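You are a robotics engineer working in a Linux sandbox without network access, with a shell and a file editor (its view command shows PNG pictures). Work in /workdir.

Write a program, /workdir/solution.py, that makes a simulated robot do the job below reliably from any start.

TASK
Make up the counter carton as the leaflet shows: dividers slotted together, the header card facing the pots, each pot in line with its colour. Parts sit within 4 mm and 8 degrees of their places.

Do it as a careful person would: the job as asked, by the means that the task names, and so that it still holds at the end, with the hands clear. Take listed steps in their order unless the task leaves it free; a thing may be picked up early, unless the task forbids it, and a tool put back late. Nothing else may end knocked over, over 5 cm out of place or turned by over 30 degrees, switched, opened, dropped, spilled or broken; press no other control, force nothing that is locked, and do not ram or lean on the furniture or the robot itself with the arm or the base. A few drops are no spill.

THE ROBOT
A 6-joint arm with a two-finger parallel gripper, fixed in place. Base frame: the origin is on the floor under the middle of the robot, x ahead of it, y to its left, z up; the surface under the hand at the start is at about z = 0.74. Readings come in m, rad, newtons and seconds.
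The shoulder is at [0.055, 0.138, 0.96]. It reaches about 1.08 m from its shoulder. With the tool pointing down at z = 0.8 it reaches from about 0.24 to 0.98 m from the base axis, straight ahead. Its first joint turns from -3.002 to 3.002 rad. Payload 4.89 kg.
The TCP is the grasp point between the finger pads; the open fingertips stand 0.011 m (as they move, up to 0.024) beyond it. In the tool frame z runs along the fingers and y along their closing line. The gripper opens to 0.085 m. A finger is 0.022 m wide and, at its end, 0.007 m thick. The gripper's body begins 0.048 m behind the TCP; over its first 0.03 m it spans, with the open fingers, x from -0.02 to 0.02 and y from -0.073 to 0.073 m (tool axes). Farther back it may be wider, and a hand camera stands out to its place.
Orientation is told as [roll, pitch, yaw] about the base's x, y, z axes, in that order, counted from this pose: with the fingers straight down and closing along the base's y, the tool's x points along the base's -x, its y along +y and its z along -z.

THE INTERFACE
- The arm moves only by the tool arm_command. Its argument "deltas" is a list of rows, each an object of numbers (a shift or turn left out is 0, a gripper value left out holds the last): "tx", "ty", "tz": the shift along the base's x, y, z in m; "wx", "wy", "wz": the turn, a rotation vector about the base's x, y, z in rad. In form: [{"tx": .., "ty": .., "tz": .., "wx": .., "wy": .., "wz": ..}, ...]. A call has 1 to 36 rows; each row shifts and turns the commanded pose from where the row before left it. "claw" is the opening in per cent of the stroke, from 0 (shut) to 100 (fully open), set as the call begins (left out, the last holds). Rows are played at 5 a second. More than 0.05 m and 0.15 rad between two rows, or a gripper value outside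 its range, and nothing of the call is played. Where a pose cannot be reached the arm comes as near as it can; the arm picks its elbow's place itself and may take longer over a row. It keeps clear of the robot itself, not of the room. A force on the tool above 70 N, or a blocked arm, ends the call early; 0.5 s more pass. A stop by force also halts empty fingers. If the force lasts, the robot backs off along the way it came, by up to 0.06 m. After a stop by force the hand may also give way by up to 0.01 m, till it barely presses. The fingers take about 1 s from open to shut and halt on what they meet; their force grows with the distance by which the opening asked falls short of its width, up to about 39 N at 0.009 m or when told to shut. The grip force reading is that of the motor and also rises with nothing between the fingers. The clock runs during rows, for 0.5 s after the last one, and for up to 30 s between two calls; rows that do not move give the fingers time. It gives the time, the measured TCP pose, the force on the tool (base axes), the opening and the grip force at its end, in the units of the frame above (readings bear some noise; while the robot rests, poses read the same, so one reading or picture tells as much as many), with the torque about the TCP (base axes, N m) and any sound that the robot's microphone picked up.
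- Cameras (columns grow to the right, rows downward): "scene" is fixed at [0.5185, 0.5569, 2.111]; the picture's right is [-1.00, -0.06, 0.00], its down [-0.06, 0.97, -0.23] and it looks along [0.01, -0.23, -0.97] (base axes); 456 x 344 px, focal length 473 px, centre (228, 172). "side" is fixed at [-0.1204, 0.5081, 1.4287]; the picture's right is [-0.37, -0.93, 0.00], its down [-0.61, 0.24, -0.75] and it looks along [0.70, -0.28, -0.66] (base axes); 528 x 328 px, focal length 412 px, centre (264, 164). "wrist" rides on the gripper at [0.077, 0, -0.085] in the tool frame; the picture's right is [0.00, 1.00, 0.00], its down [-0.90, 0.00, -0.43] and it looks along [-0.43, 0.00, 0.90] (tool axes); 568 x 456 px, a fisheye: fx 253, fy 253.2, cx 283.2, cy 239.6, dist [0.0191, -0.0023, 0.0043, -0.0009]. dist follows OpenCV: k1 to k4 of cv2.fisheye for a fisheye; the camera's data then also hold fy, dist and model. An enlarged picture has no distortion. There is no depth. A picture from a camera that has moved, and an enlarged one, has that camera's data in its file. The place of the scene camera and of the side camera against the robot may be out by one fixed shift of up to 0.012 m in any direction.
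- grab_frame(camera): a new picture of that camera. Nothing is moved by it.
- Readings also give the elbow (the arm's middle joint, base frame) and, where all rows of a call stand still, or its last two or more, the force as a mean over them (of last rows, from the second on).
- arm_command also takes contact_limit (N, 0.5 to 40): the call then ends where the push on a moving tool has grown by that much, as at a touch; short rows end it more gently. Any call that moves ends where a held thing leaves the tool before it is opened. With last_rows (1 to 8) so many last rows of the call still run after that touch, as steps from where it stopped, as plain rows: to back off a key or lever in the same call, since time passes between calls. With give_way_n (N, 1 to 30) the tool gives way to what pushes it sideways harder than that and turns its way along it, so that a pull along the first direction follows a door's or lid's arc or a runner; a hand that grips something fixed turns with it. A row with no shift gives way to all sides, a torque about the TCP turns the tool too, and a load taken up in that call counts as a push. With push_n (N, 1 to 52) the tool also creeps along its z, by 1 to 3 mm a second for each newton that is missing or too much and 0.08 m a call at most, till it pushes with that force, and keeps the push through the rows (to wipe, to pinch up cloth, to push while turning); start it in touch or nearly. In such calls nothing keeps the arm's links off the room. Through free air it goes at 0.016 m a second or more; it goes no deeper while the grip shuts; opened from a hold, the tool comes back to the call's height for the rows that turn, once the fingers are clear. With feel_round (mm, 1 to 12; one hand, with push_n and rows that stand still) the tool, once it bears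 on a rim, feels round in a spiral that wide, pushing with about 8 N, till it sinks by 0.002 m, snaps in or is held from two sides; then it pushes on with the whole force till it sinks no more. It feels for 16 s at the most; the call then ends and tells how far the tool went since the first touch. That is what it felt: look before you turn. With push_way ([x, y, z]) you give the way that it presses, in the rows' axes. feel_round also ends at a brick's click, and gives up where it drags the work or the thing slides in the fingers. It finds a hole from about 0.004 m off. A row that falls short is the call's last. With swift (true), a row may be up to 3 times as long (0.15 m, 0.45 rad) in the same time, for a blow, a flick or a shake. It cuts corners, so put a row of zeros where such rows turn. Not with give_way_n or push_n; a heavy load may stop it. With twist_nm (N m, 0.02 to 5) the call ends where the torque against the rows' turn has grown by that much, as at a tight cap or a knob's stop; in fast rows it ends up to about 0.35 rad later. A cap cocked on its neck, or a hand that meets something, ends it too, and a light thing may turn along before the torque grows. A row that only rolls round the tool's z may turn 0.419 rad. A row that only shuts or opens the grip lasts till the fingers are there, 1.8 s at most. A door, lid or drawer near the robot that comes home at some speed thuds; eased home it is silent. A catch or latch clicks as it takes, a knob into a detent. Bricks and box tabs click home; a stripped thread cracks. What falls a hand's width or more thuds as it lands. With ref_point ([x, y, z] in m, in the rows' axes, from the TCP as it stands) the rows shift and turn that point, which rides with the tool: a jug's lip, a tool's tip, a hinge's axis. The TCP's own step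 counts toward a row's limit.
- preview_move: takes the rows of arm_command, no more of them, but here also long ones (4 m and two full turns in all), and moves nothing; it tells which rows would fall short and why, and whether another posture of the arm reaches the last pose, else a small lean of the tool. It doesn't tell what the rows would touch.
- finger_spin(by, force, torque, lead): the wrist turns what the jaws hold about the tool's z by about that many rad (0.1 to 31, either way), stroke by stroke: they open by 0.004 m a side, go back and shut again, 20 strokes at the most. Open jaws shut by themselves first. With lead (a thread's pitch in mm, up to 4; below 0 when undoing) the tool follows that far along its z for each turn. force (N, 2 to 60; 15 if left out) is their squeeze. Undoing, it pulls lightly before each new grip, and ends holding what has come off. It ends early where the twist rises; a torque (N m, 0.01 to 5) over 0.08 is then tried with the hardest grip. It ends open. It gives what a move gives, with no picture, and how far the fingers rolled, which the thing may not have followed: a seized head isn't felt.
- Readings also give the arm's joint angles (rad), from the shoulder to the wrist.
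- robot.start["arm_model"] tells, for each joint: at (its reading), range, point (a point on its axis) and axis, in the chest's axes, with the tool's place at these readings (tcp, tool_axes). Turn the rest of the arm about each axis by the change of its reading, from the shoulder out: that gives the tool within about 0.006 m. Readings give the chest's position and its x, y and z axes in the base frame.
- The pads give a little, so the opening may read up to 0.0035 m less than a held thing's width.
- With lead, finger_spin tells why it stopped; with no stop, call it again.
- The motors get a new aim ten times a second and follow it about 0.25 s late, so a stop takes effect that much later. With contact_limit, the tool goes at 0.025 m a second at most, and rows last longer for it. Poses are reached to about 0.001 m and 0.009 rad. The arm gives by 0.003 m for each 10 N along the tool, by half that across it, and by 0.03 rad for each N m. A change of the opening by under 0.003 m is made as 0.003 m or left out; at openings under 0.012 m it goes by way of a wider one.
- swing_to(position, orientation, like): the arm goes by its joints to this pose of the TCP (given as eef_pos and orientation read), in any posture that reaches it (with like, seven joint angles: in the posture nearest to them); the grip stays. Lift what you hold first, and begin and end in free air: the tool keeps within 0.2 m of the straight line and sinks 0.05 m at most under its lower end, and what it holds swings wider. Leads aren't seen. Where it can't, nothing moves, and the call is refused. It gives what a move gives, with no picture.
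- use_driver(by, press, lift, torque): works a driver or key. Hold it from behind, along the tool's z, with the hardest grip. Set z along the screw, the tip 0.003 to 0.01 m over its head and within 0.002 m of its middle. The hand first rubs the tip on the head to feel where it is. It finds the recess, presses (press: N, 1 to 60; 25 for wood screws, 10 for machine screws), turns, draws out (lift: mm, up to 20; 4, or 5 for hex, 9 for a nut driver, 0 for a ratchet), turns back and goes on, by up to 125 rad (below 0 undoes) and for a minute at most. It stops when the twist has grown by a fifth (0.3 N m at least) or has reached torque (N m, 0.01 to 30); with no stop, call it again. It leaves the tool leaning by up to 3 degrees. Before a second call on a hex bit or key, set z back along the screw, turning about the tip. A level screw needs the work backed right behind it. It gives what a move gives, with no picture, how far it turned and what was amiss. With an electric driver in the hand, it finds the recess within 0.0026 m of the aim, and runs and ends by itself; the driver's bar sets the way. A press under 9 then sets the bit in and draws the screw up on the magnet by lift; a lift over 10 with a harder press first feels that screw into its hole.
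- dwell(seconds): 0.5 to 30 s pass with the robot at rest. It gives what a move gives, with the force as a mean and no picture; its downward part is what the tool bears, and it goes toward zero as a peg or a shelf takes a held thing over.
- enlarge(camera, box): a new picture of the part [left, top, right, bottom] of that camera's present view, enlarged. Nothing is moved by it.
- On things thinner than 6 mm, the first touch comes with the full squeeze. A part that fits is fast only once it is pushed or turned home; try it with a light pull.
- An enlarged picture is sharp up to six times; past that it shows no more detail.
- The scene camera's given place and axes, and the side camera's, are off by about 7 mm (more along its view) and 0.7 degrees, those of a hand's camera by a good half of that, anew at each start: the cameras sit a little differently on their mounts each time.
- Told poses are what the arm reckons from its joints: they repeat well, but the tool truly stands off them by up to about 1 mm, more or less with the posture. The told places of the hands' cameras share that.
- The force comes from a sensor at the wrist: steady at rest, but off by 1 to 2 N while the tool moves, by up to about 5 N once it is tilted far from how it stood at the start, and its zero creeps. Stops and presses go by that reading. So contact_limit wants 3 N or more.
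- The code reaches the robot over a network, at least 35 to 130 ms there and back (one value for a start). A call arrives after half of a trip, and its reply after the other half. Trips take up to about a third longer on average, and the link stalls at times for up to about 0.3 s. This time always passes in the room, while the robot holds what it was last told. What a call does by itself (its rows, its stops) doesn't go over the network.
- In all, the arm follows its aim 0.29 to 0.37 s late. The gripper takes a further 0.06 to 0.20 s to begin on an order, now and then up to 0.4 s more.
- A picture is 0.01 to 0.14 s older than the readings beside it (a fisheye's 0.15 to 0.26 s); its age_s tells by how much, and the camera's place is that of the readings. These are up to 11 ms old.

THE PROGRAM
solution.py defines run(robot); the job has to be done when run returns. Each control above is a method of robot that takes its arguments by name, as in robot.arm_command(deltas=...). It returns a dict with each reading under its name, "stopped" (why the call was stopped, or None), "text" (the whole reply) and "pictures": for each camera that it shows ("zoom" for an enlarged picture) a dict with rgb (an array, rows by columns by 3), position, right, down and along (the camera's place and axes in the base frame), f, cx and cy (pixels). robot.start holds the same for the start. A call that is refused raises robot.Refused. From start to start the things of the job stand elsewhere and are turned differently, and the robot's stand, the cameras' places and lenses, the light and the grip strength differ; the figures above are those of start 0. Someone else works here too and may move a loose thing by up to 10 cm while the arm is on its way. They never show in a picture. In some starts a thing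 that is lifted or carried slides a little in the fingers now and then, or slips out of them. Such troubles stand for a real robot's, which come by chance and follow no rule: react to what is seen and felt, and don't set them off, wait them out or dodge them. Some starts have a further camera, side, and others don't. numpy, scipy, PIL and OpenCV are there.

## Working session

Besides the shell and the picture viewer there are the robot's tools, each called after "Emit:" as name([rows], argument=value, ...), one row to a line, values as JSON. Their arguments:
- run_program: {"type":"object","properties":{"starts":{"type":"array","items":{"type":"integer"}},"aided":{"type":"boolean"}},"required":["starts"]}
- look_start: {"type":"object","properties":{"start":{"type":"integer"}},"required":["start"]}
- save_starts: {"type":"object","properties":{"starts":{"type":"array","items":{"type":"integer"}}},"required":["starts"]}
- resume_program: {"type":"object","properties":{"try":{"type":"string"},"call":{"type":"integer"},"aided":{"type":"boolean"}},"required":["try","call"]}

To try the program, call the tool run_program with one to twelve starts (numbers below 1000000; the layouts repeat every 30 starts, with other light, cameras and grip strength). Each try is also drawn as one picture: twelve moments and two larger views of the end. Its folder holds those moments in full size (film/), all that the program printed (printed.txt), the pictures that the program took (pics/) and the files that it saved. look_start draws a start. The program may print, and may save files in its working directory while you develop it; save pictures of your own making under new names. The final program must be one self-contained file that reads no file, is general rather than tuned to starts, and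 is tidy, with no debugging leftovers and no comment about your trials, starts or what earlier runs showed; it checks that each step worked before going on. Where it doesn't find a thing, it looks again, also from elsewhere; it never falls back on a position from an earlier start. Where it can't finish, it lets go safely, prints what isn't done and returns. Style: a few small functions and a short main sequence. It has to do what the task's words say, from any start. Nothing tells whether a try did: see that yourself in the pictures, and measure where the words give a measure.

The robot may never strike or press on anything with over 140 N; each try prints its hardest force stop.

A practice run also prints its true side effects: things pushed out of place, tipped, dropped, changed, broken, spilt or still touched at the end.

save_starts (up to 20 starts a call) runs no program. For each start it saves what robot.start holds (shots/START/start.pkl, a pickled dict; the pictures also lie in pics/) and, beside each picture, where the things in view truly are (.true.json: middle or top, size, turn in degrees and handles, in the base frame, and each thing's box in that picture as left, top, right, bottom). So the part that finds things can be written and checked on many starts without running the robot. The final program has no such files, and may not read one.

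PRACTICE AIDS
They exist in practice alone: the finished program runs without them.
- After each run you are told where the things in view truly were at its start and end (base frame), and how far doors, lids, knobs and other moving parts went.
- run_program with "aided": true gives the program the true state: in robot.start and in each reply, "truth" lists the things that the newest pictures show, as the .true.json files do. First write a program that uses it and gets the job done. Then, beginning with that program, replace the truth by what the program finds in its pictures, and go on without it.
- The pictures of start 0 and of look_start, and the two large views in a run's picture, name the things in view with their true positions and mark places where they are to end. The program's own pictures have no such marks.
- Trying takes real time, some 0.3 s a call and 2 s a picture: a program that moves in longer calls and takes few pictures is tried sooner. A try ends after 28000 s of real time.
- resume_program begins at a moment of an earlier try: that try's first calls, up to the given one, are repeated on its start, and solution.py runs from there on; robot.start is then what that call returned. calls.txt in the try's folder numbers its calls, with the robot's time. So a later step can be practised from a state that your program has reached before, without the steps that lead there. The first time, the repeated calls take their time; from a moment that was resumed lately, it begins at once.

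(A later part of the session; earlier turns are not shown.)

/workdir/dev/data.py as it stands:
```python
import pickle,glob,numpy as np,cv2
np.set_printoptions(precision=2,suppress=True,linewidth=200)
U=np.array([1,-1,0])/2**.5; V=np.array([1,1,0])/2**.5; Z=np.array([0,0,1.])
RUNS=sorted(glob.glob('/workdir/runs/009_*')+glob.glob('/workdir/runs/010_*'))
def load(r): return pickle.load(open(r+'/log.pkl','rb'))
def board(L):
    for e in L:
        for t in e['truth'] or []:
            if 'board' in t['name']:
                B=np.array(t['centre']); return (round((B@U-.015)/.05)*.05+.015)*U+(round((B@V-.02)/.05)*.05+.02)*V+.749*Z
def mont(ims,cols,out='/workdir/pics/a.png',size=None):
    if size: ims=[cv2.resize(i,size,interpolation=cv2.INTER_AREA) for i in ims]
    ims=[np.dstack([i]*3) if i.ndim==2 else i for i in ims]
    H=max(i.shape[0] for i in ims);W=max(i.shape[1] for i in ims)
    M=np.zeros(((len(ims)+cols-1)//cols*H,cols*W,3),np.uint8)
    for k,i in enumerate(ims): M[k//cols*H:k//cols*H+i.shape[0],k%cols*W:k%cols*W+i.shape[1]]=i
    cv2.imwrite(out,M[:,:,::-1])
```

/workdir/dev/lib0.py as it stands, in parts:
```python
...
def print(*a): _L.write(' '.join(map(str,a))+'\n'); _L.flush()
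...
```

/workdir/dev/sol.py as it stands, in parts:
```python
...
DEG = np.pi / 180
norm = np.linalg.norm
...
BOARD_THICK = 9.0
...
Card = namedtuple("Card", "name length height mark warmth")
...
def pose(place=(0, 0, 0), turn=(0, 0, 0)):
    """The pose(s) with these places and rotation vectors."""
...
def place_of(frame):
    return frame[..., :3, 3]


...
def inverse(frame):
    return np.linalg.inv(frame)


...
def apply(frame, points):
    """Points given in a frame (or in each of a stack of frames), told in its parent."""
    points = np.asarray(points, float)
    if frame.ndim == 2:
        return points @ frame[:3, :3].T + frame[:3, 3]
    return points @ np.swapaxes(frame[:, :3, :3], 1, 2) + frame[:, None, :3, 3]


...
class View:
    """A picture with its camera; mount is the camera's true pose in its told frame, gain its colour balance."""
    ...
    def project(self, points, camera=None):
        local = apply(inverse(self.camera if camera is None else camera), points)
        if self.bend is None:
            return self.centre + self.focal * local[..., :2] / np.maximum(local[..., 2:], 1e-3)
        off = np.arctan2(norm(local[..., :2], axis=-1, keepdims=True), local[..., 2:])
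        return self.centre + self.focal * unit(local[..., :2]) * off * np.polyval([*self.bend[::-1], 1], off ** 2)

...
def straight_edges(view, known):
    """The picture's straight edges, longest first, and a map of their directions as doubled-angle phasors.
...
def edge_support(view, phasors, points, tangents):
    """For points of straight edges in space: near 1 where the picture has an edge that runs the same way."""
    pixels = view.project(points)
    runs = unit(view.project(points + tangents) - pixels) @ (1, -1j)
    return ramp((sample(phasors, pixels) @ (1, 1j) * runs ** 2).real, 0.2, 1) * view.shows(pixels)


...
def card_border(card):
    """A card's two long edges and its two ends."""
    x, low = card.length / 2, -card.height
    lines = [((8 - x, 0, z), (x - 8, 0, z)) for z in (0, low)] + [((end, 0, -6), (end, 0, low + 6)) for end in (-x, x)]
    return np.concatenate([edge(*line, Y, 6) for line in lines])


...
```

Emit:
run_program(starts=[49,44,51,26,5,53,46,17,22,7], aided=true)

```text
start 49: the program ran to its end; ended at 48 s after 36 calls; force stops 0; side effects: none; picture: runs/031_start49/film.png
truly, at the start (base frame, m): long divider middle [0.392, 0.442, 0.768], turned -135.0 degrees; short divider middle [0.428, 0.407, 0.768], turned -135.0 degrees; long divider middle [0.322, 0.513, 0.768], turned -135.0 degrees; short divider middle [0.357, 0.477, 0.768], turned -135.0 degrees; red bolt pot middle [0.884, 0.234, 0.759], turned -50.0 degrees; red bolt pot middle [0.85, 0.103, 0.779], turned -70.0 degrees; red bolt pot middle [0.447, 0.221, 0.779], turned 125.0 degrees; blue nut pot middle [0.752, 0.083, 0.779], turned -77.0 degrees; blue nut pot middle [0.684, 0.11, 0.779], turned 67.0 degrees; blue nut pot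 middle [0.564, 0.068, 0.779], turned -4.0 degrees; yellow washer pot middle [0.542, 0.139, 0.779], turned 170.0 degrees; yellow washer pot middle [0.593, -0.013, 0.779], turned -24.0 degrees; yellow washer pot middle [0.783, -0.083, 0.759], turned 44.0 degrees; header card middle [0.284, 0.55, 0.811], turned 45.0 degrees; counter carton middle [0.554, 0.321, 0.774], turned -45.0 degrees; carton kit board middle [0.52, 0.286, 0.754], turned -45.0 degrees
truly, at the end (base frame, m): long divider middle [0.392, 0.442, 0.768], turned -135.0 degrees; short divider middle [0.428, 0.407, 0.768], turned -135.0 degrees; long divider middle [0.322, 0.513, 0.768], turned -135.0 degrees; short divider middle [0.357, 0.477, 0.768], turned -135.0 degrees; red bolt pot middle [0.884, 0.234, 0.759], turned -50.0 degrees; red bolt pot middle [0.85, 0.103, 0.779], turned -70.0 degrees; red bolt pot middle [0.447, 0.221, 0.779], turned 125.0 degrees; blue nut pot middle [0.752, 0.083, 0.779], turned -77.0 degrees; blue nut pot middle [0.684, 0.11, 0.779], turned 67.0 degrees; blue nut pot middle [0.564, 0.068, 0.779], turned -4.0 degrees; yellow washer pot middle [0.542, 0.139, 0.779], turned 170.0 degrees; yellow washer pot middle [0.593, -0.013, 0.779], turned -24.0 degrees; yellow washer pot middle [0.783, -0.083, 0.759], turned 44.0 degrees; header card middle [0.284, 0.55, 0.811], turned 45.0 degrees; counter carton middle [0.554, 0.321, 0.774], turned -45.0 degrees; carton kit board middle [0.52, 0.286, 0.754], turned -45.0 degrees
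The carton is made up.

start 44: the program ran to its end; ended at 52 s after 36 calls; force stops 0; side effects: none; picture: runs/031_start44/film.png
truly, at the start (base frame, m): long divider middle [0.463, 0.371, 0.768], turned -135.0 degrees; short divider middle [0.499, 0.336, 0.768], turned -135.0 degrees; long divider middle [0.392, 0.442, 0.768], turned -135.0 degrees; short divider middle [0.428, 0.407, 0.768], turned -135.0 degrees; red bolt pot middle [0.82, -0.001, 0.779], turned 71.0 degrees; red bolt pot middle [0.817, 0.102, 0.779], turned 42.0 degrees; red bolt pot middle [0.581, 0.071, 0.779], turned 132.0 degrees; blue nut pot middle [0.81, -0.19, 0.758], turned -131.0 degrees; blue nut pot middle [0.709, 0.149, 0.779], turned -14.0 degrees; blue nut pot middle [0.715, -0.103, 0.779], turned 129.0 degrees; yellow washer pot middle [0.629, -0.045, 0.779], turned -83.0 degrees; yellow washer pot middle [0.523, 0.126, 0.779], turned 179.0 degrees; yellow washer pot middle [0.939, 0.093, 0.779], turned 147.0 degrees; header card middle [0.355, 0.479, 0.811], turned 45.0 degrees
truly, at the end (base frame, m): long divider middle [0.463, 0.371, 0.768], turned -135.0 degrees; short divider middle [0.499, 0.336, 0.768], turned -135.0 degrees; long divider middle [0.392, 0.442, 0.768], turned -135.0 degrees; short divider middle [0.428, 0.407, 0.768], turned -135.0 degrees; red bolt pot middle [0.82, -0.001, 0.779], turned 71.0 degrees; red bolt pot middle [0.817, 0.102, 0.779], turned 42.0 degrees; red bolt pot middle [0.581, 0.071, 0.779], turned 132.0 degrees; blue nut pot middle [0.81, -0.19, 0.758], turned -131.0 degrees; blue nut pot middle [0.709, 0.149, 0.779], turned -14.0 degrees; blue nut pot middle [0.715, -0.103, 0.779], turned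 129.0 degrees; yellow washer pot middle [0.629, -0.045, 0.779], turned -83.0 degrees; yellow washer pot middle [0.523, 0.126, 0.779], turned 179.0 degrees; yellow washer pot middle [0.939, 0.093, 0.779], turned 147.0 degrees; header card middle [0.355, 0.479, 0.811], turned 45.0 degrees; counter carton middle [0.625, 0.25, 0.774], turned -45.0 degrees; carton kit board middle [0.59, 0.216, 0.754], turned -45.0 degrees
The carton is made up.

start 51: the program ran to its end; ended at 48 s after 36 calls; force stops 0; side effects: none; picture: runs/031_start51/film.png
truly, at the start (base frame, m): long divider middle [0.534, 0.442, 0.768], turned -135.0 degrees; short divider middle [0.569, 0.407, 0.768], turned -135.0 degrees; long divider middle [0.463, 0.513, 0.768], turned -135.0 degrees; short divider middle [0.499, 0.477, 0.768], turned -135.0 degrees; red bolt pot middle [0.846, 0.084, 0.779], turned -123.0 degrees; red bolt pot middle [0.831, -0.087, 0.779], turned 132.0 degrees; red bolt pot middle [0.616, 0.206, 0.779], turned -77.0 degrees; blue nut pot middle [0.844, 0.29, 0.779], turned -26.0 degrees; blue nut pot middle [0.71, 0.008, 0.779], turned -54.0 degrees; blue nut pot middle [0.73, 0.147, 0.779], turned 38.0 degrees; yellow washer pot middle [1.0, 0.148, 0.779], turned -101.0 degrees; yellow washer pot middle [0.96, 0.218, 0.779], turned -107.0 degrees; yellow washer pot middle [1.013, 0.013, 0.759], turned 43.0 degrees; header card middle [0.426, 0.55, 0.811], turned 45.0 degrees
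truly, at the end (base frame, m): long divider middle [0.534, 0.442, 0.768], turned -135.0 degrees; short divider middle [0.569, 0.407, 0.768], turned -135.0 degrees; long divider middle [0.463, 0.513, 0.768], turned -135.0 degrees; short divider middle [0.499, 0.477, 0.768], turned -135.0 degrees; red bolt pot middle [0.846, 0.084, 0.779], turned -123.0 degrees; red bolt pot middle [0.831, -0.087, 0.779], turned 132.0 degrees; red bolt pot middle [0.616, 0.206, 0.779], turned -77.0 degrees; blue nut pot middle [0.844, 0.29, 0.779], turned -26.0 degrees; blue nut pot middle [0.71, 0.008, 0.779], turned -54.0 degrees; blue nut pot middle [0.73, 0.147, 0.779], turned 38.0 degrees; yellow washer pot middle [1.0, 0.148, 0.779], turned -101.0 degrees; yellow washer pot middle [0.96, 0.218, 0.779], turned -107.0 degrees; yellow washer pot middle [1.013, 0.013, 0.759], turned 43.0 degrees; header card middle [0.426, 0.55, 0.811], turned 45.0 degrees; counter carton middle [0.696, 0.321, 0.774], turned -45.0 degrees; carton kit board middle [0.661, 0.286, 0.754], turned -45.0 degrees
The carton is made up.

start 26: the program ran to its end; ended at 47 s after 36 calls; force stops 0; side effects: none; picture: runs/031_start26/film.png
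truly, at the start (base frame, m): long divider middle [0.569, 0.407, 0.768], turned -135.0 degrees; short divider middle [0.605, 0.371, 0.768], turned -135.0 degrees; long divider middle [0.499, 0.477, 0.768], turned -135.0 degrees; short divider middle [0.534, 0.442, 0.768], turned -135.0 degrees; red bolt pot middle [0.871, 0.076, 0.779], turned -168.0 degrees; red bolt pot middle [1.034, 0.122, 0.779], turned -159.0 degrees; red bolt pot middle [0.644, 0.128, 0.779], turned 90.0 degrees; blue nut pot middle [0.899, -0.017, 0.779], turned -61.0 degrees; blue nut pot middle [0.795, 0.156, 0.779], turned -81.0 degrees; blue nut pot middle [0.977, -0.094, 0.758], turned -132.0 degrees; yellow washer pot middle [1.097, 0.025, 0.758], turned -132.0 degrees; yellow washer pot middle [0.924, 0.251, 0.779], turned -161.0 degrees; yellow washer pot middle [0.803, -0.019, 0.779], turned 153.0 degrees; header card middle [0.461, 0.515, 0.811], turned 45.0 degrees
truly, at the end (base frame, m): long divider middle [0.569, 0.407, 0.768], turned -135.0 degrees; short divider middle [0.605, 0.371, 0.768], turned -135.0 degrees; long divider middle [0.499, 0.477, 0.768], turned -135.0 degrees; short divider middle [0.534, 0.442, 0.768], turned -135.0 degrees; red bolt pot middle [0.871, 0.076, 0.779], turned -168.0 degrees; red bolt pot middle [1.034, 0.122, 0.779], turned -159.0 degrees; red bolt pot middle [0.644, 0.128, 0.779], turned 90.0 degrees; blue nut pot middle [0.899, -0.017, 0.779], turned -61.0 degrees; blue nut pot middle [0.795, 0.156, 0.779], turned -81.0 degrees; blue nut pot middle [0.977, -0.094, 0.758], turned -132.0 degrees; yellow washer pot middle [1.097, 0.025, 0.758], turned -132.0 degrees; yellow washer pot middle [0.924, 0.251, 0.779], turned -161.0 degrees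; yellow washer pot middle [0.803, -0.019, 0.779], turned 153.0 degrees; header card middle [0.461, 0.515, 0.811], turned 45.0 degrees; counter carton middle [0.731, 0.285, 0.774], turned -45.0 degrees; carton leaflet middle [0.998, 0.406, 0.873], turned -45.0 degrees
The carton is made up.

start 5: the program ran to its end; ended at 51 s after 36 calls; force stops 0; side effects: none; picture: runs/031_start5/film.png
truly, at the start (base frame, m): long divider middle [0.428, 0.336, 0.768], turned -135.0 degrees; short divider middle [0.463, 0.301, 0.768], turned -135.0 degrees; long divider middle [0.357, 0.407, 0.768], turned -135.0 degrees; short divider middle [0.392, 0.371, 0.768], turned -135.0 degrees; red bolt pot middle [0.639, -0.114, 0.779], turned -150.0 degrees; red bolt pot middle [0.715, -0.153, 0.779], turned -14.0 degrees; red bolt pot middle [0.513, 0.025, 0.779], turned 169.0 degrees; blue nut pot middle [0.788, -0.136, 0.779], turned 148.0 degrees; blue nut pot middle [0.454, 0.133, 0.779], turned -152.0 degrees; blue nut pot middle [0.865, -0.04, 0.779], turned -5.0 degrees; yellow washer pot middle [0.727, 0.099, 0.779], turned 86.0 degrees; yellow washer pot middle [0.759, 0.202, 0.779], turned -124.0 degrees; yellow washer pot middle [0.665, 0.005, 0.779], turned -82.0 degrees; header card middle [0.32, 0.444, 0.811], turned 45.0 degrees; counter carton middle [0.589, 0.215, 0.774], turned -45.0 degrees; carton kit board middle [0.555, 0.18, 0.754], turned -45.0 degrees
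truly, at the end (base frame, m): long divider middle [0.428, 0.336, 0.768], turned -135.0 degrees; short divider middle [0.463, 0.301, 0.768], turned -135.0 degrees; long divider middle [0.357, 0.407, 0.768], turned -135.0 degrees; short divider middle [0.392, 0.371, 0.768], turned -135.0 degrees; red bolt pot middle [0.639, -0.114, 0.779], turned -150.0 degrees; red bolt pot middle [0.715, -0.153, 0.779], turned -14.0 degrees; red bolt pot middle [0.513, 0.025, 0.779], turned 169.0 degrees; blue nut pot middle [0.788, -0.136, 0.779], turned 148.0 degrees; blue nut pot middle [0.454, 0.133, 0.779], turned -152.0 degrees; blue nut pot middle [0.865, -0.04, 0.779], turned -5.0 degrees; yellow washer pot middle [0.727, 0.099, 0.779], turned 86.0 degrees; yellow washer pot middle [0.759, 0.202, 0.779], turned -124.0 degrees; yellow washer pot middle [0.665, 0.005, 0.779], turned -82.0 degrees; header card middle [0.32, 0.444, 0.811], turned 45.0 degrees; counter carton middle [0.589, 0.215, 0.774], turned -45.0 degrees; carton kit board middle [0.555, 0.18, 0.754], turned -45.0 degrees
The carton is made up.

start 53: the program ran to its end; ended at 49 s after 36 calls; force stops 0; side effects: none; picture: runs/031_start53/film.png
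truly, at the start (base frame, m): long divider middle [0.463, 0.371, 0.768], turned -135.0 degrees; short divider middle [0.499, 0.336, 0.768], turned -135.0 degrees; long divider middle [0.392, 0.442, 0.768], turned -135.0 degrees; short divider middle [0.428, 0.407, 0.768], turned -135.0 degrees; red bolt pot middle [0.659, -0.051, 0.779], turned -142.0 degrees; red bolt pot middle [0.777, 0.045, 0.779], turned 159.0 degrees; red bolt pot middle [0.636, 0.057, 0.779], turned 98.0 degrees; blue nut pot middle [0.911, 0.024, 0.779], turned 108.0 degrees; blue nut pot middle [0.532, 0.088, 0.779], turned -25.0 degrees; blue nut pot middle [0.795, 0.172, 0.779], turned -40.0 degrees; yellow washer pot middle [0.593, 0.112, 0.779], turned 51.0 degrees; yellow washer pot middle [0.876, -0.042, 0.779], turned 92.0 degrees; yellow washer pot middle [0.956, 0.156, 0.758], turned -47.0 degrees; header card middle [0.355, 0.479, 0.811], turned 45.0 degrees; carton kit board middle [0.59, 0.216, 0.754], turned -45.0 degrees; counter carton middle [0.625, 0.25, 0.774], turned -45.0 degrees
truly, at the end (base frame, m): long divider middle [0.463, 0.371, 0.768], turned -135.0 degrees; short divider middle [0.499, 0.336, 0.768], turned -135.0 degrees; long divider middle [0.392, 0.442, 0.768], turned -135.0 degrees; short divider middle [0.428, 0.407, 0.768], turned -135.0 degrees; red bolt pot middle [0.659, -0.051, 0.779], turned -142.0 degrees; red bolt pot middle [0.777, 0.045, 0.779], turned 159.0 degrees; red bolt pot middle [0.636, 0.057, 0.779], turned 98.0 degrees; blue nut pot middle [0.911, 0.024, 0.779], turned 108.0 degrees; blue nut pot middle [0.532, 0.088, 0.779], turned -25.0 degrees; blue nut pot middle [0.795, 0.172, 0.779], turned -40.0 degrees; yellow washer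 pot middle [0.593, 0.112, 0.779], turned 51.0 degrees; yellow washer pot middle [0.876, -0.042, 0.779], turned 92.0 degrees; yellow washer pot middle [0.956, 0.156, 0.758], turned -47.0 degrees; header card middle [0.355, 0.479, 0.811], turned 45.0 degrees; counter carton middle [0.625, 0.25, 0.774], turned -45.0 degrees; carton kit board middle [0.59, 0.216, 0.754], turned -45.0 degrees
The carton is made up.

start 46: the program ran to its end; ended at 47 s after 36 calls; force stops 0; side effects: none; picture: runs/031_start46/film.png
truly, at the start (base frame, m): long divider middle [0.499, 0.477, 0.768], turned -135.0 degrees; short divider middle [0.534, 0.442, 0.768], turned -135.0 degrees; long divider middle [0.428, 0.548, 0.768], turned -135.0 degrees; short divider middle [0.463, 0.513, 0.768], turned -135.0 degrees; red bolt pot middle [0.593, 0.152, 0.779], turned -92.0 degrees; red bolt pot middle [0.839, 0.094, 0.779], turned -45.0 degrees; red bolt pot middle [0.725, 0.048, 0.779], turned 129.0 degrees; blue nut pot middle [0.844, 0.327, 0.779], turned -106.0 degrees; blue nut pot middle [1.031, 0.111, 0.759], turned -132.0 degrees; blue nut pot middle [0.986, 0.269, 0.758], turned -45.0 degrees; yellow washer pot middle [0.638, 0.1, 0.779], turned 31.0 degrees; yellow washer pot middle [0.776, 0.283, 0.779], turned -137.0 degrees; yellow washer pot middle [0.911, 0.071, 0.779], turned 105.0 degrees; header card middle [0.39, 0.585, 0.811], turned 45.0 degrees
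truly, at the end (base frame, m): long divider middle [0.499, 0.477, 0.768], turned -135.0 degrees; short divider middle [0.534, 0.442, 0.768], turned -135.0 degrees; long divider middle [0.428, 0.548, 0.768], turned -135.0 degrees; short divider middle [0.463, 0.513, 0.768], turned -135.0 degrees; red bolt pot middle [0.593, 0.152, 0.779], turned -92.0 degrees; red bolt pot middle [0.839, 0.094, 0.779], turned -45.0 degrees; red bolt pot middle [0.725, 0.048, 0.779], turned 129.0 degrees; blue nut pot middle [0.844, 0.327, 0.779], turned -106.0 degrees; blue nut pot middle [1.031, 0.111, 0.759], turned -132.0 degrees; blue nut pot middle [0.986, 0.269, 0.758], turned -45.0 degrees; yellow washer pot middle [0.638, 0.1, 0.779], turned 31.0 degrees; yellow washer pot middle [0.776, 0.283, 0.779], turned -137.0 degrees; yellow washer pot middle [0.911, 0.071, 0.779], turned 105.0 degrees; header card middle [0.39, 0.585, 0.811], turned 45.0 degrees; counter carton middle [0.66, 0.356, 0.774], turned -45.0 degrees; carton kit board middle [0.626, 0.322, 0.754], turned -45.0 degrees
The carton is made up.

start 17: the program ran to its end; ended at 49 s after 36 calls; force stops 0; side effects: none; picture: runs/031_start17/film.png
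truly, at the start (base frame, m): long divider middle [0.569, 0.407, 0.768], turned -135.0 degrees; short divider middle [0.605, 0.371, 0.768], turned -135.0 degrees; long divider middle [0.499, 0.477, 0.768], turned -135.0 degrees; short divider middle [0.534, 0.442, 0.768], turned -135.0 degrees; red bolt pot middle [0.921, 0.145, 0.779], turned -121.0 degrees; red bolt pot middle [1.066, 0.078, 0.779], turned 6.0 degrees; red bolt pot middle [0.636, 0.138, 0.779], turned -139.0 degrees; blue nut pot middle [0.67, 0.08, 0.779], turned -144.0 degrees; blue nut pot middle [0.573, 0.185, 0.779], turned 23.0 degrees; blue nut pot middle [0.982, -0.004, 0.779], turned -44.0 degrees; yellow washer pot middle [0.808, -0.076, 0.779], turned -57.0 degrees; yellow washer pot middle [0.714, 0.025, 0.779], turned -87.0 degrees; yellow washer pot middle [0.934, -0.142, 0.758], turned -133.0 degrees; header card middle [0.461, 0.515, 0.811], turned 45.0 degrees
truly, at the end (base frame, m): long divider middle [0.569, 0.407, 0.768], turned -135.0 degrees; short divider middle [0.605, 0.371, 0.768], turned -135.0 degrees; long divider middle [0.499, 0.477, 0.768], turned -135.0 degrees; short divider middle [0.534, 0.442, 0.768], turned -135.0 degrees; red bolt pot middle [0.921, 0.145, 0.779], turned -121.0 degrees; red bolt pot middle [1.066, 0.078, 0.779], turned 6.0 degrees; red bolt pot middle [0.636, 0.138, 0.779], turned -139.0 degrees; blue nut pot middle [0.67, 0.08, 0.779], turned -144.0 degrees; blue nut pot middle [0.573, 0.185, 0.779], turned 23.0 degrees; blue nut pot middle [0.982, -0.004, 0.779], turned -44.0 degrees; yellow washer pot middle [0.808, -0.076, 0.779], turned -57.0 degrees; yellow washer pot middle [0.714, 0.025, 0.779], turned -87.0 degrees; yellow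 washer pot middle [0.934, -0.142, 0.758], turned -133.0 degrees; header card middle [0.461, 0.515, 0.811], turned 45.0 degrees; counter carton middle [0.731, 0.285, 0.774], turned -45.0 degrees; carton leaflet middle [0.983, 0.418, 0.873], turned -54.0 degrees
The carton is made up.

start 22: the program ran to its end; ended at 53 s after 36 calls; force stops 0; side effects: none; picture: runs/031_start22/film.png
truly, at the start (base frame, m): long divider middle [0.428, 0.336, 0.768], turned -135.0 degrees; short divider middle [0.463, 0.301, 0.768], turned -135.0 degrees; long divider middle [0.357, 0.407, 0.768], turned -135.0 degrees; short divider middle [0.392, 0.371, 0.768], turned -135.0 degrees; red bolt pot middle [0.887, 0.164, 0.758], turned -42.0 degrees; red bolt pot middle [0.861, -0.02, 0.779], turned -120.0 degrees; red bolt pot middle [0.718, 0.123, 0.779], turned 165.0 degrees; blue nut pot middle [0.556, -0.035, 0.779], turned 138.0 degrees; blue nut pot middle [0.782, 0.18, 0.779], turned -149.0 degrees; blue nut pot middle [0.668, -0.102, 0.779], turned 8.0 degrees; yellow washer pot middle [0.661, 0.081, 0.779], turned -162.0 degrees; yellow washer pot middle [0.711, -0.142, 0.779], turned 45.0 degrees; yellow washer pot middle [0.558, 0.045, 0.779], turned 41.0 degrees; header card middle [0.32, 0.444, 0.811], turned 45.0 degrees
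truly, at the end (base frame, m): long divider middle [0.428, 0.336, 0.768], turned -135.0 degrees; short divider middle [0.463, 0.301, 0.768], turned -135.0 degrees; long divider middle [0.357, 0.407, 0.768], turned -135.0 degrees; short divider middle [0.392, 0.371, 0.768], turned -135.0 degrees; red bolt pot middle [0.887, 0.164, 0.758], turned -42.0 degrees; red bolt pot middle [0.861, -0.02, 0.779], turned -120.0 degrees; red bolt pot middle [0.718, 0.123, 0.779], turned 165.0 degrees; blue nut pot middle [0.556, -0.035, 0.779], turned 138.0 degrees; blue nut pot middle [0.782, 0.18, 0.779], turned -149.0 degrees; blue nut pot middle [0.668, -0.102, 0.779], turned 8.0 degrees; yellow washer pot middle [0.661, 0.081, 0.779], turned -162.0 degrees; yellow washer pot middle [0.711, -0.142, 0.779], turned 45.0 degrees; yellow washer pot middle [0.558, 0.045, 0.779], turned 41.0 degrees; header card middle [0.32, 0.444, 0.811], turned 45.0 degrees; counter carton middle [0.589, 0.215, 0.774], turned -45.0 degrees; carton kit board middle [0.555, 0.18, 0.754], turned -45.0 degrees
The carton is made up.

start 7: the program ran to its end; ended at 51 s after 36 calls; force stops 0; side effects: none; picture: runs/031_start7/film.png
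truly, at the start (base frame, m): long divider middle [0.534, 0.513, 0.768], turned -135.0 degrees; short divider middle [0.569, 0.477, 0.768], turned -135.0 degrees; long divider middle [0.463, 0.583, 0.768], turned -135.0 degrees; short divider middle [0.499, 0.548, 0.768], turned -135.0 degrees; red bolt pot middle [0.643, 0.285, 0.779], turned -141.0 degrees; red bolt pot middle [0.81, -0.001, 0.779], turned -71.0 degrees; red bolt pot middle [0.998, 0.329, 0.759], turned -46.0 degrees; blue nut pot middle [0.556, 0.254, 0.779], turned -10.0 degrees; blue nut pot middle [0.822, 0.249, 0.779], turned -29.0 degrees; blue nut pot middle [0.721, 0.152, 0.779], turned -7.0 degrees; yellow washer pot middle [0.991, 0.148, 0.779], turned -153.0 degrees; yellow washer pot middle [0.749, 0.062, 0.779], turned 88.0 degrees; yellow washer pot middle [0.896, 0.076, 0.779], turned 163.0 degrees; header card middle [0.426, 0.621, 0.811], turned 45.0 degrees
truly, at the end (base frame, m): long divider middle [0.534, 0.513, 0.768], turned -135.0 degrees; short divider middle [0.569, 0.477, 0.768], turned -135.0 degrees; long divider middle [0.463, 0.583, 0.768], turned -135.0 degrees; short divider middle [0.499, 0.548, 0.768], turned -135.0 degrees; red bolt pot middle [0.643, 0.285, 0.779], turned -141.0 degrees; red bolt pot middle [0.81, -0.001, 0.779], turned -71.0 degrees; red bolt pot middle [0.998, 0.329, 0.759], turned -46.0 degrees; blue nut pot middle [0.556, 0.254, 0.779], turned -10.0 degrees; blue nut pot middle [0.822, 0.249, 0.779], turned -29.0 degrees; blue nut pot middle [0.721, 0.152, 0.779], turned -7.0 degrees; yellow washer pot middle [0.991, 0.148, 0.779], turned -153.0 degrees; yellow washer pot middle [0.749, 0.062, 0.779], turned 88.0 degrees; yellow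 washer pot middle [0.896, 0.076, 0.779], turned 163.0 degrees; header card middle [0.426, 0.621, 0.811], turned 45.0 degrees; counter carton middle [0.696, 0.391, 0.774], turned -45.0 degrees; carton kit board middle [0.661, 0.357, 0.754], turned -45.0 degrees
The carton is made up.
```

```bash
cd /workdir/dev && cat > t34.py <<'E'
from data import *
from sol import *
import time
LEAFLET=Card("leaflet",420,297,None,None)
ims=[]
for r in sorted(glob.glob('/workdir/runs/031_*')):
    D=load(r); C,mount,CT=D['cal']; E=D['log'][-3:]; views=[View(e['pic'],mount) for e in E]
    t=[t for e in D['log'] for t in e['truth'] or [] if t['name']=='carton leaflet']
    t0=time.time()
    x,y,yaw=np.mgrid[-180:180:6,120:260:4,-24:25].reshape(3,-1,1)
    feet=C@pose(x*X+y*Y-BOARD_THICK*Z,yaw*DEG*Z); frames=feet@pose(turn=-28*DEG*X)@pose(297*Z)
    b=card_border(LEAFLET); pts=apply(frames,b[:,0]); tan=apply(frames,b[:,1])-place_of(frames)[:,None]
    S=np.mean([edge_support(v,straight_edges(v,np.zeros((0,2,3)))[1],pts,tan) for v in views],0).reshape(len(frames),4,-1).mean(2)
    sc=np.sqrt(S).mean(1)**2; k=sc.argmax()
    print(r[-8:],x[k],y[k],yaw[k],S[k],round(sc[k],2),'rival',sc[norm(place_of(feet-feet[k]),axis=1)>25].max().round(2),t and (apply(inverse(feet[k]),1000*np.array(t[0]['centre'])).round(),t[0]['yaw']+45),round(time.time()-t0),views[0].focal)
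    for v in views[::2]:
        im=np.clip(v.rgb,0,255).astype(np.uint8).copy()
        for p in v.project(pts[k]): cv2.circle(im,tuple(map(int,p)),3,(255,0,0),-1)
        ims.append(im)
mont(ims[:12],4,size=(340,280))
E
python t34.py
```

```text
_start17 [72] [192] [-9] [0.65 0.87 0.75 0.81] 0.77 rival 0.47 (array([ -1.,  85., 133.]), -9.0) 5 [213.5 213.5]
_start22 [-108] [176] [-6] [0.71 0.91 0.69 0.86] 0.79 rival 0.5 (array([  1.,  87., 133.]), -6.0) 4 [210.8 210.8]
_start26 [108] [196] [0] [0.7  0.92 0.75 0.75] 0.78 rival 0.51 (array([ -5.,  82., 133.]), 0.0) 5 [214.8 214.8]
_start44 [18] [212] [-16] [0.63 0.88 0.8  0.8 ] 0.77 rival 0.51 (array([  2.,  85., 133.]), -16.0) 6 [212.9 212.9]
_start46 [-24] [212] [-10] [0.47 0.85 0.71 0.95] 0.73 rival 0.47 (array([ -2.,  88., 133.]), -11.0) 4 [211.3 211.3]
_start49 [-48] [192] [7] [0.81 0.9  0.88 0.79] 0.84 rival 0.59 (array([ -1.,  85., 133.]), 8.0) 4 [211.5 211.5]
1_start5 [-90] [176] [-3] [0.83 0.85 0.77 0.85] 0.82 rival 0.51 (array([  0.,  84., 133.]), -3.0) 4 [213.3 213.3]
_start51 [0] [208] [12] [0.79 0.87 0.8  0.8 ] 0.82 rival 0.51 (array([ -3.,  86., 133.]), 12.0) 7 [210.8 210.8]
_start53 [-60] [156] [-2] [0.87 0.9  0.78 0.84] 0.85 rival 0.53 (array([  1.,  85., 133.]), -2.0) 6 [211.9 211.9]
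1_start7 [-42] [200] [-12] [0.76 0.84 0.68 0.87] 0.79 rival 0.46 (array([  0.,  86., 133.]), -12.0) 5 [211.6 211.6]
```

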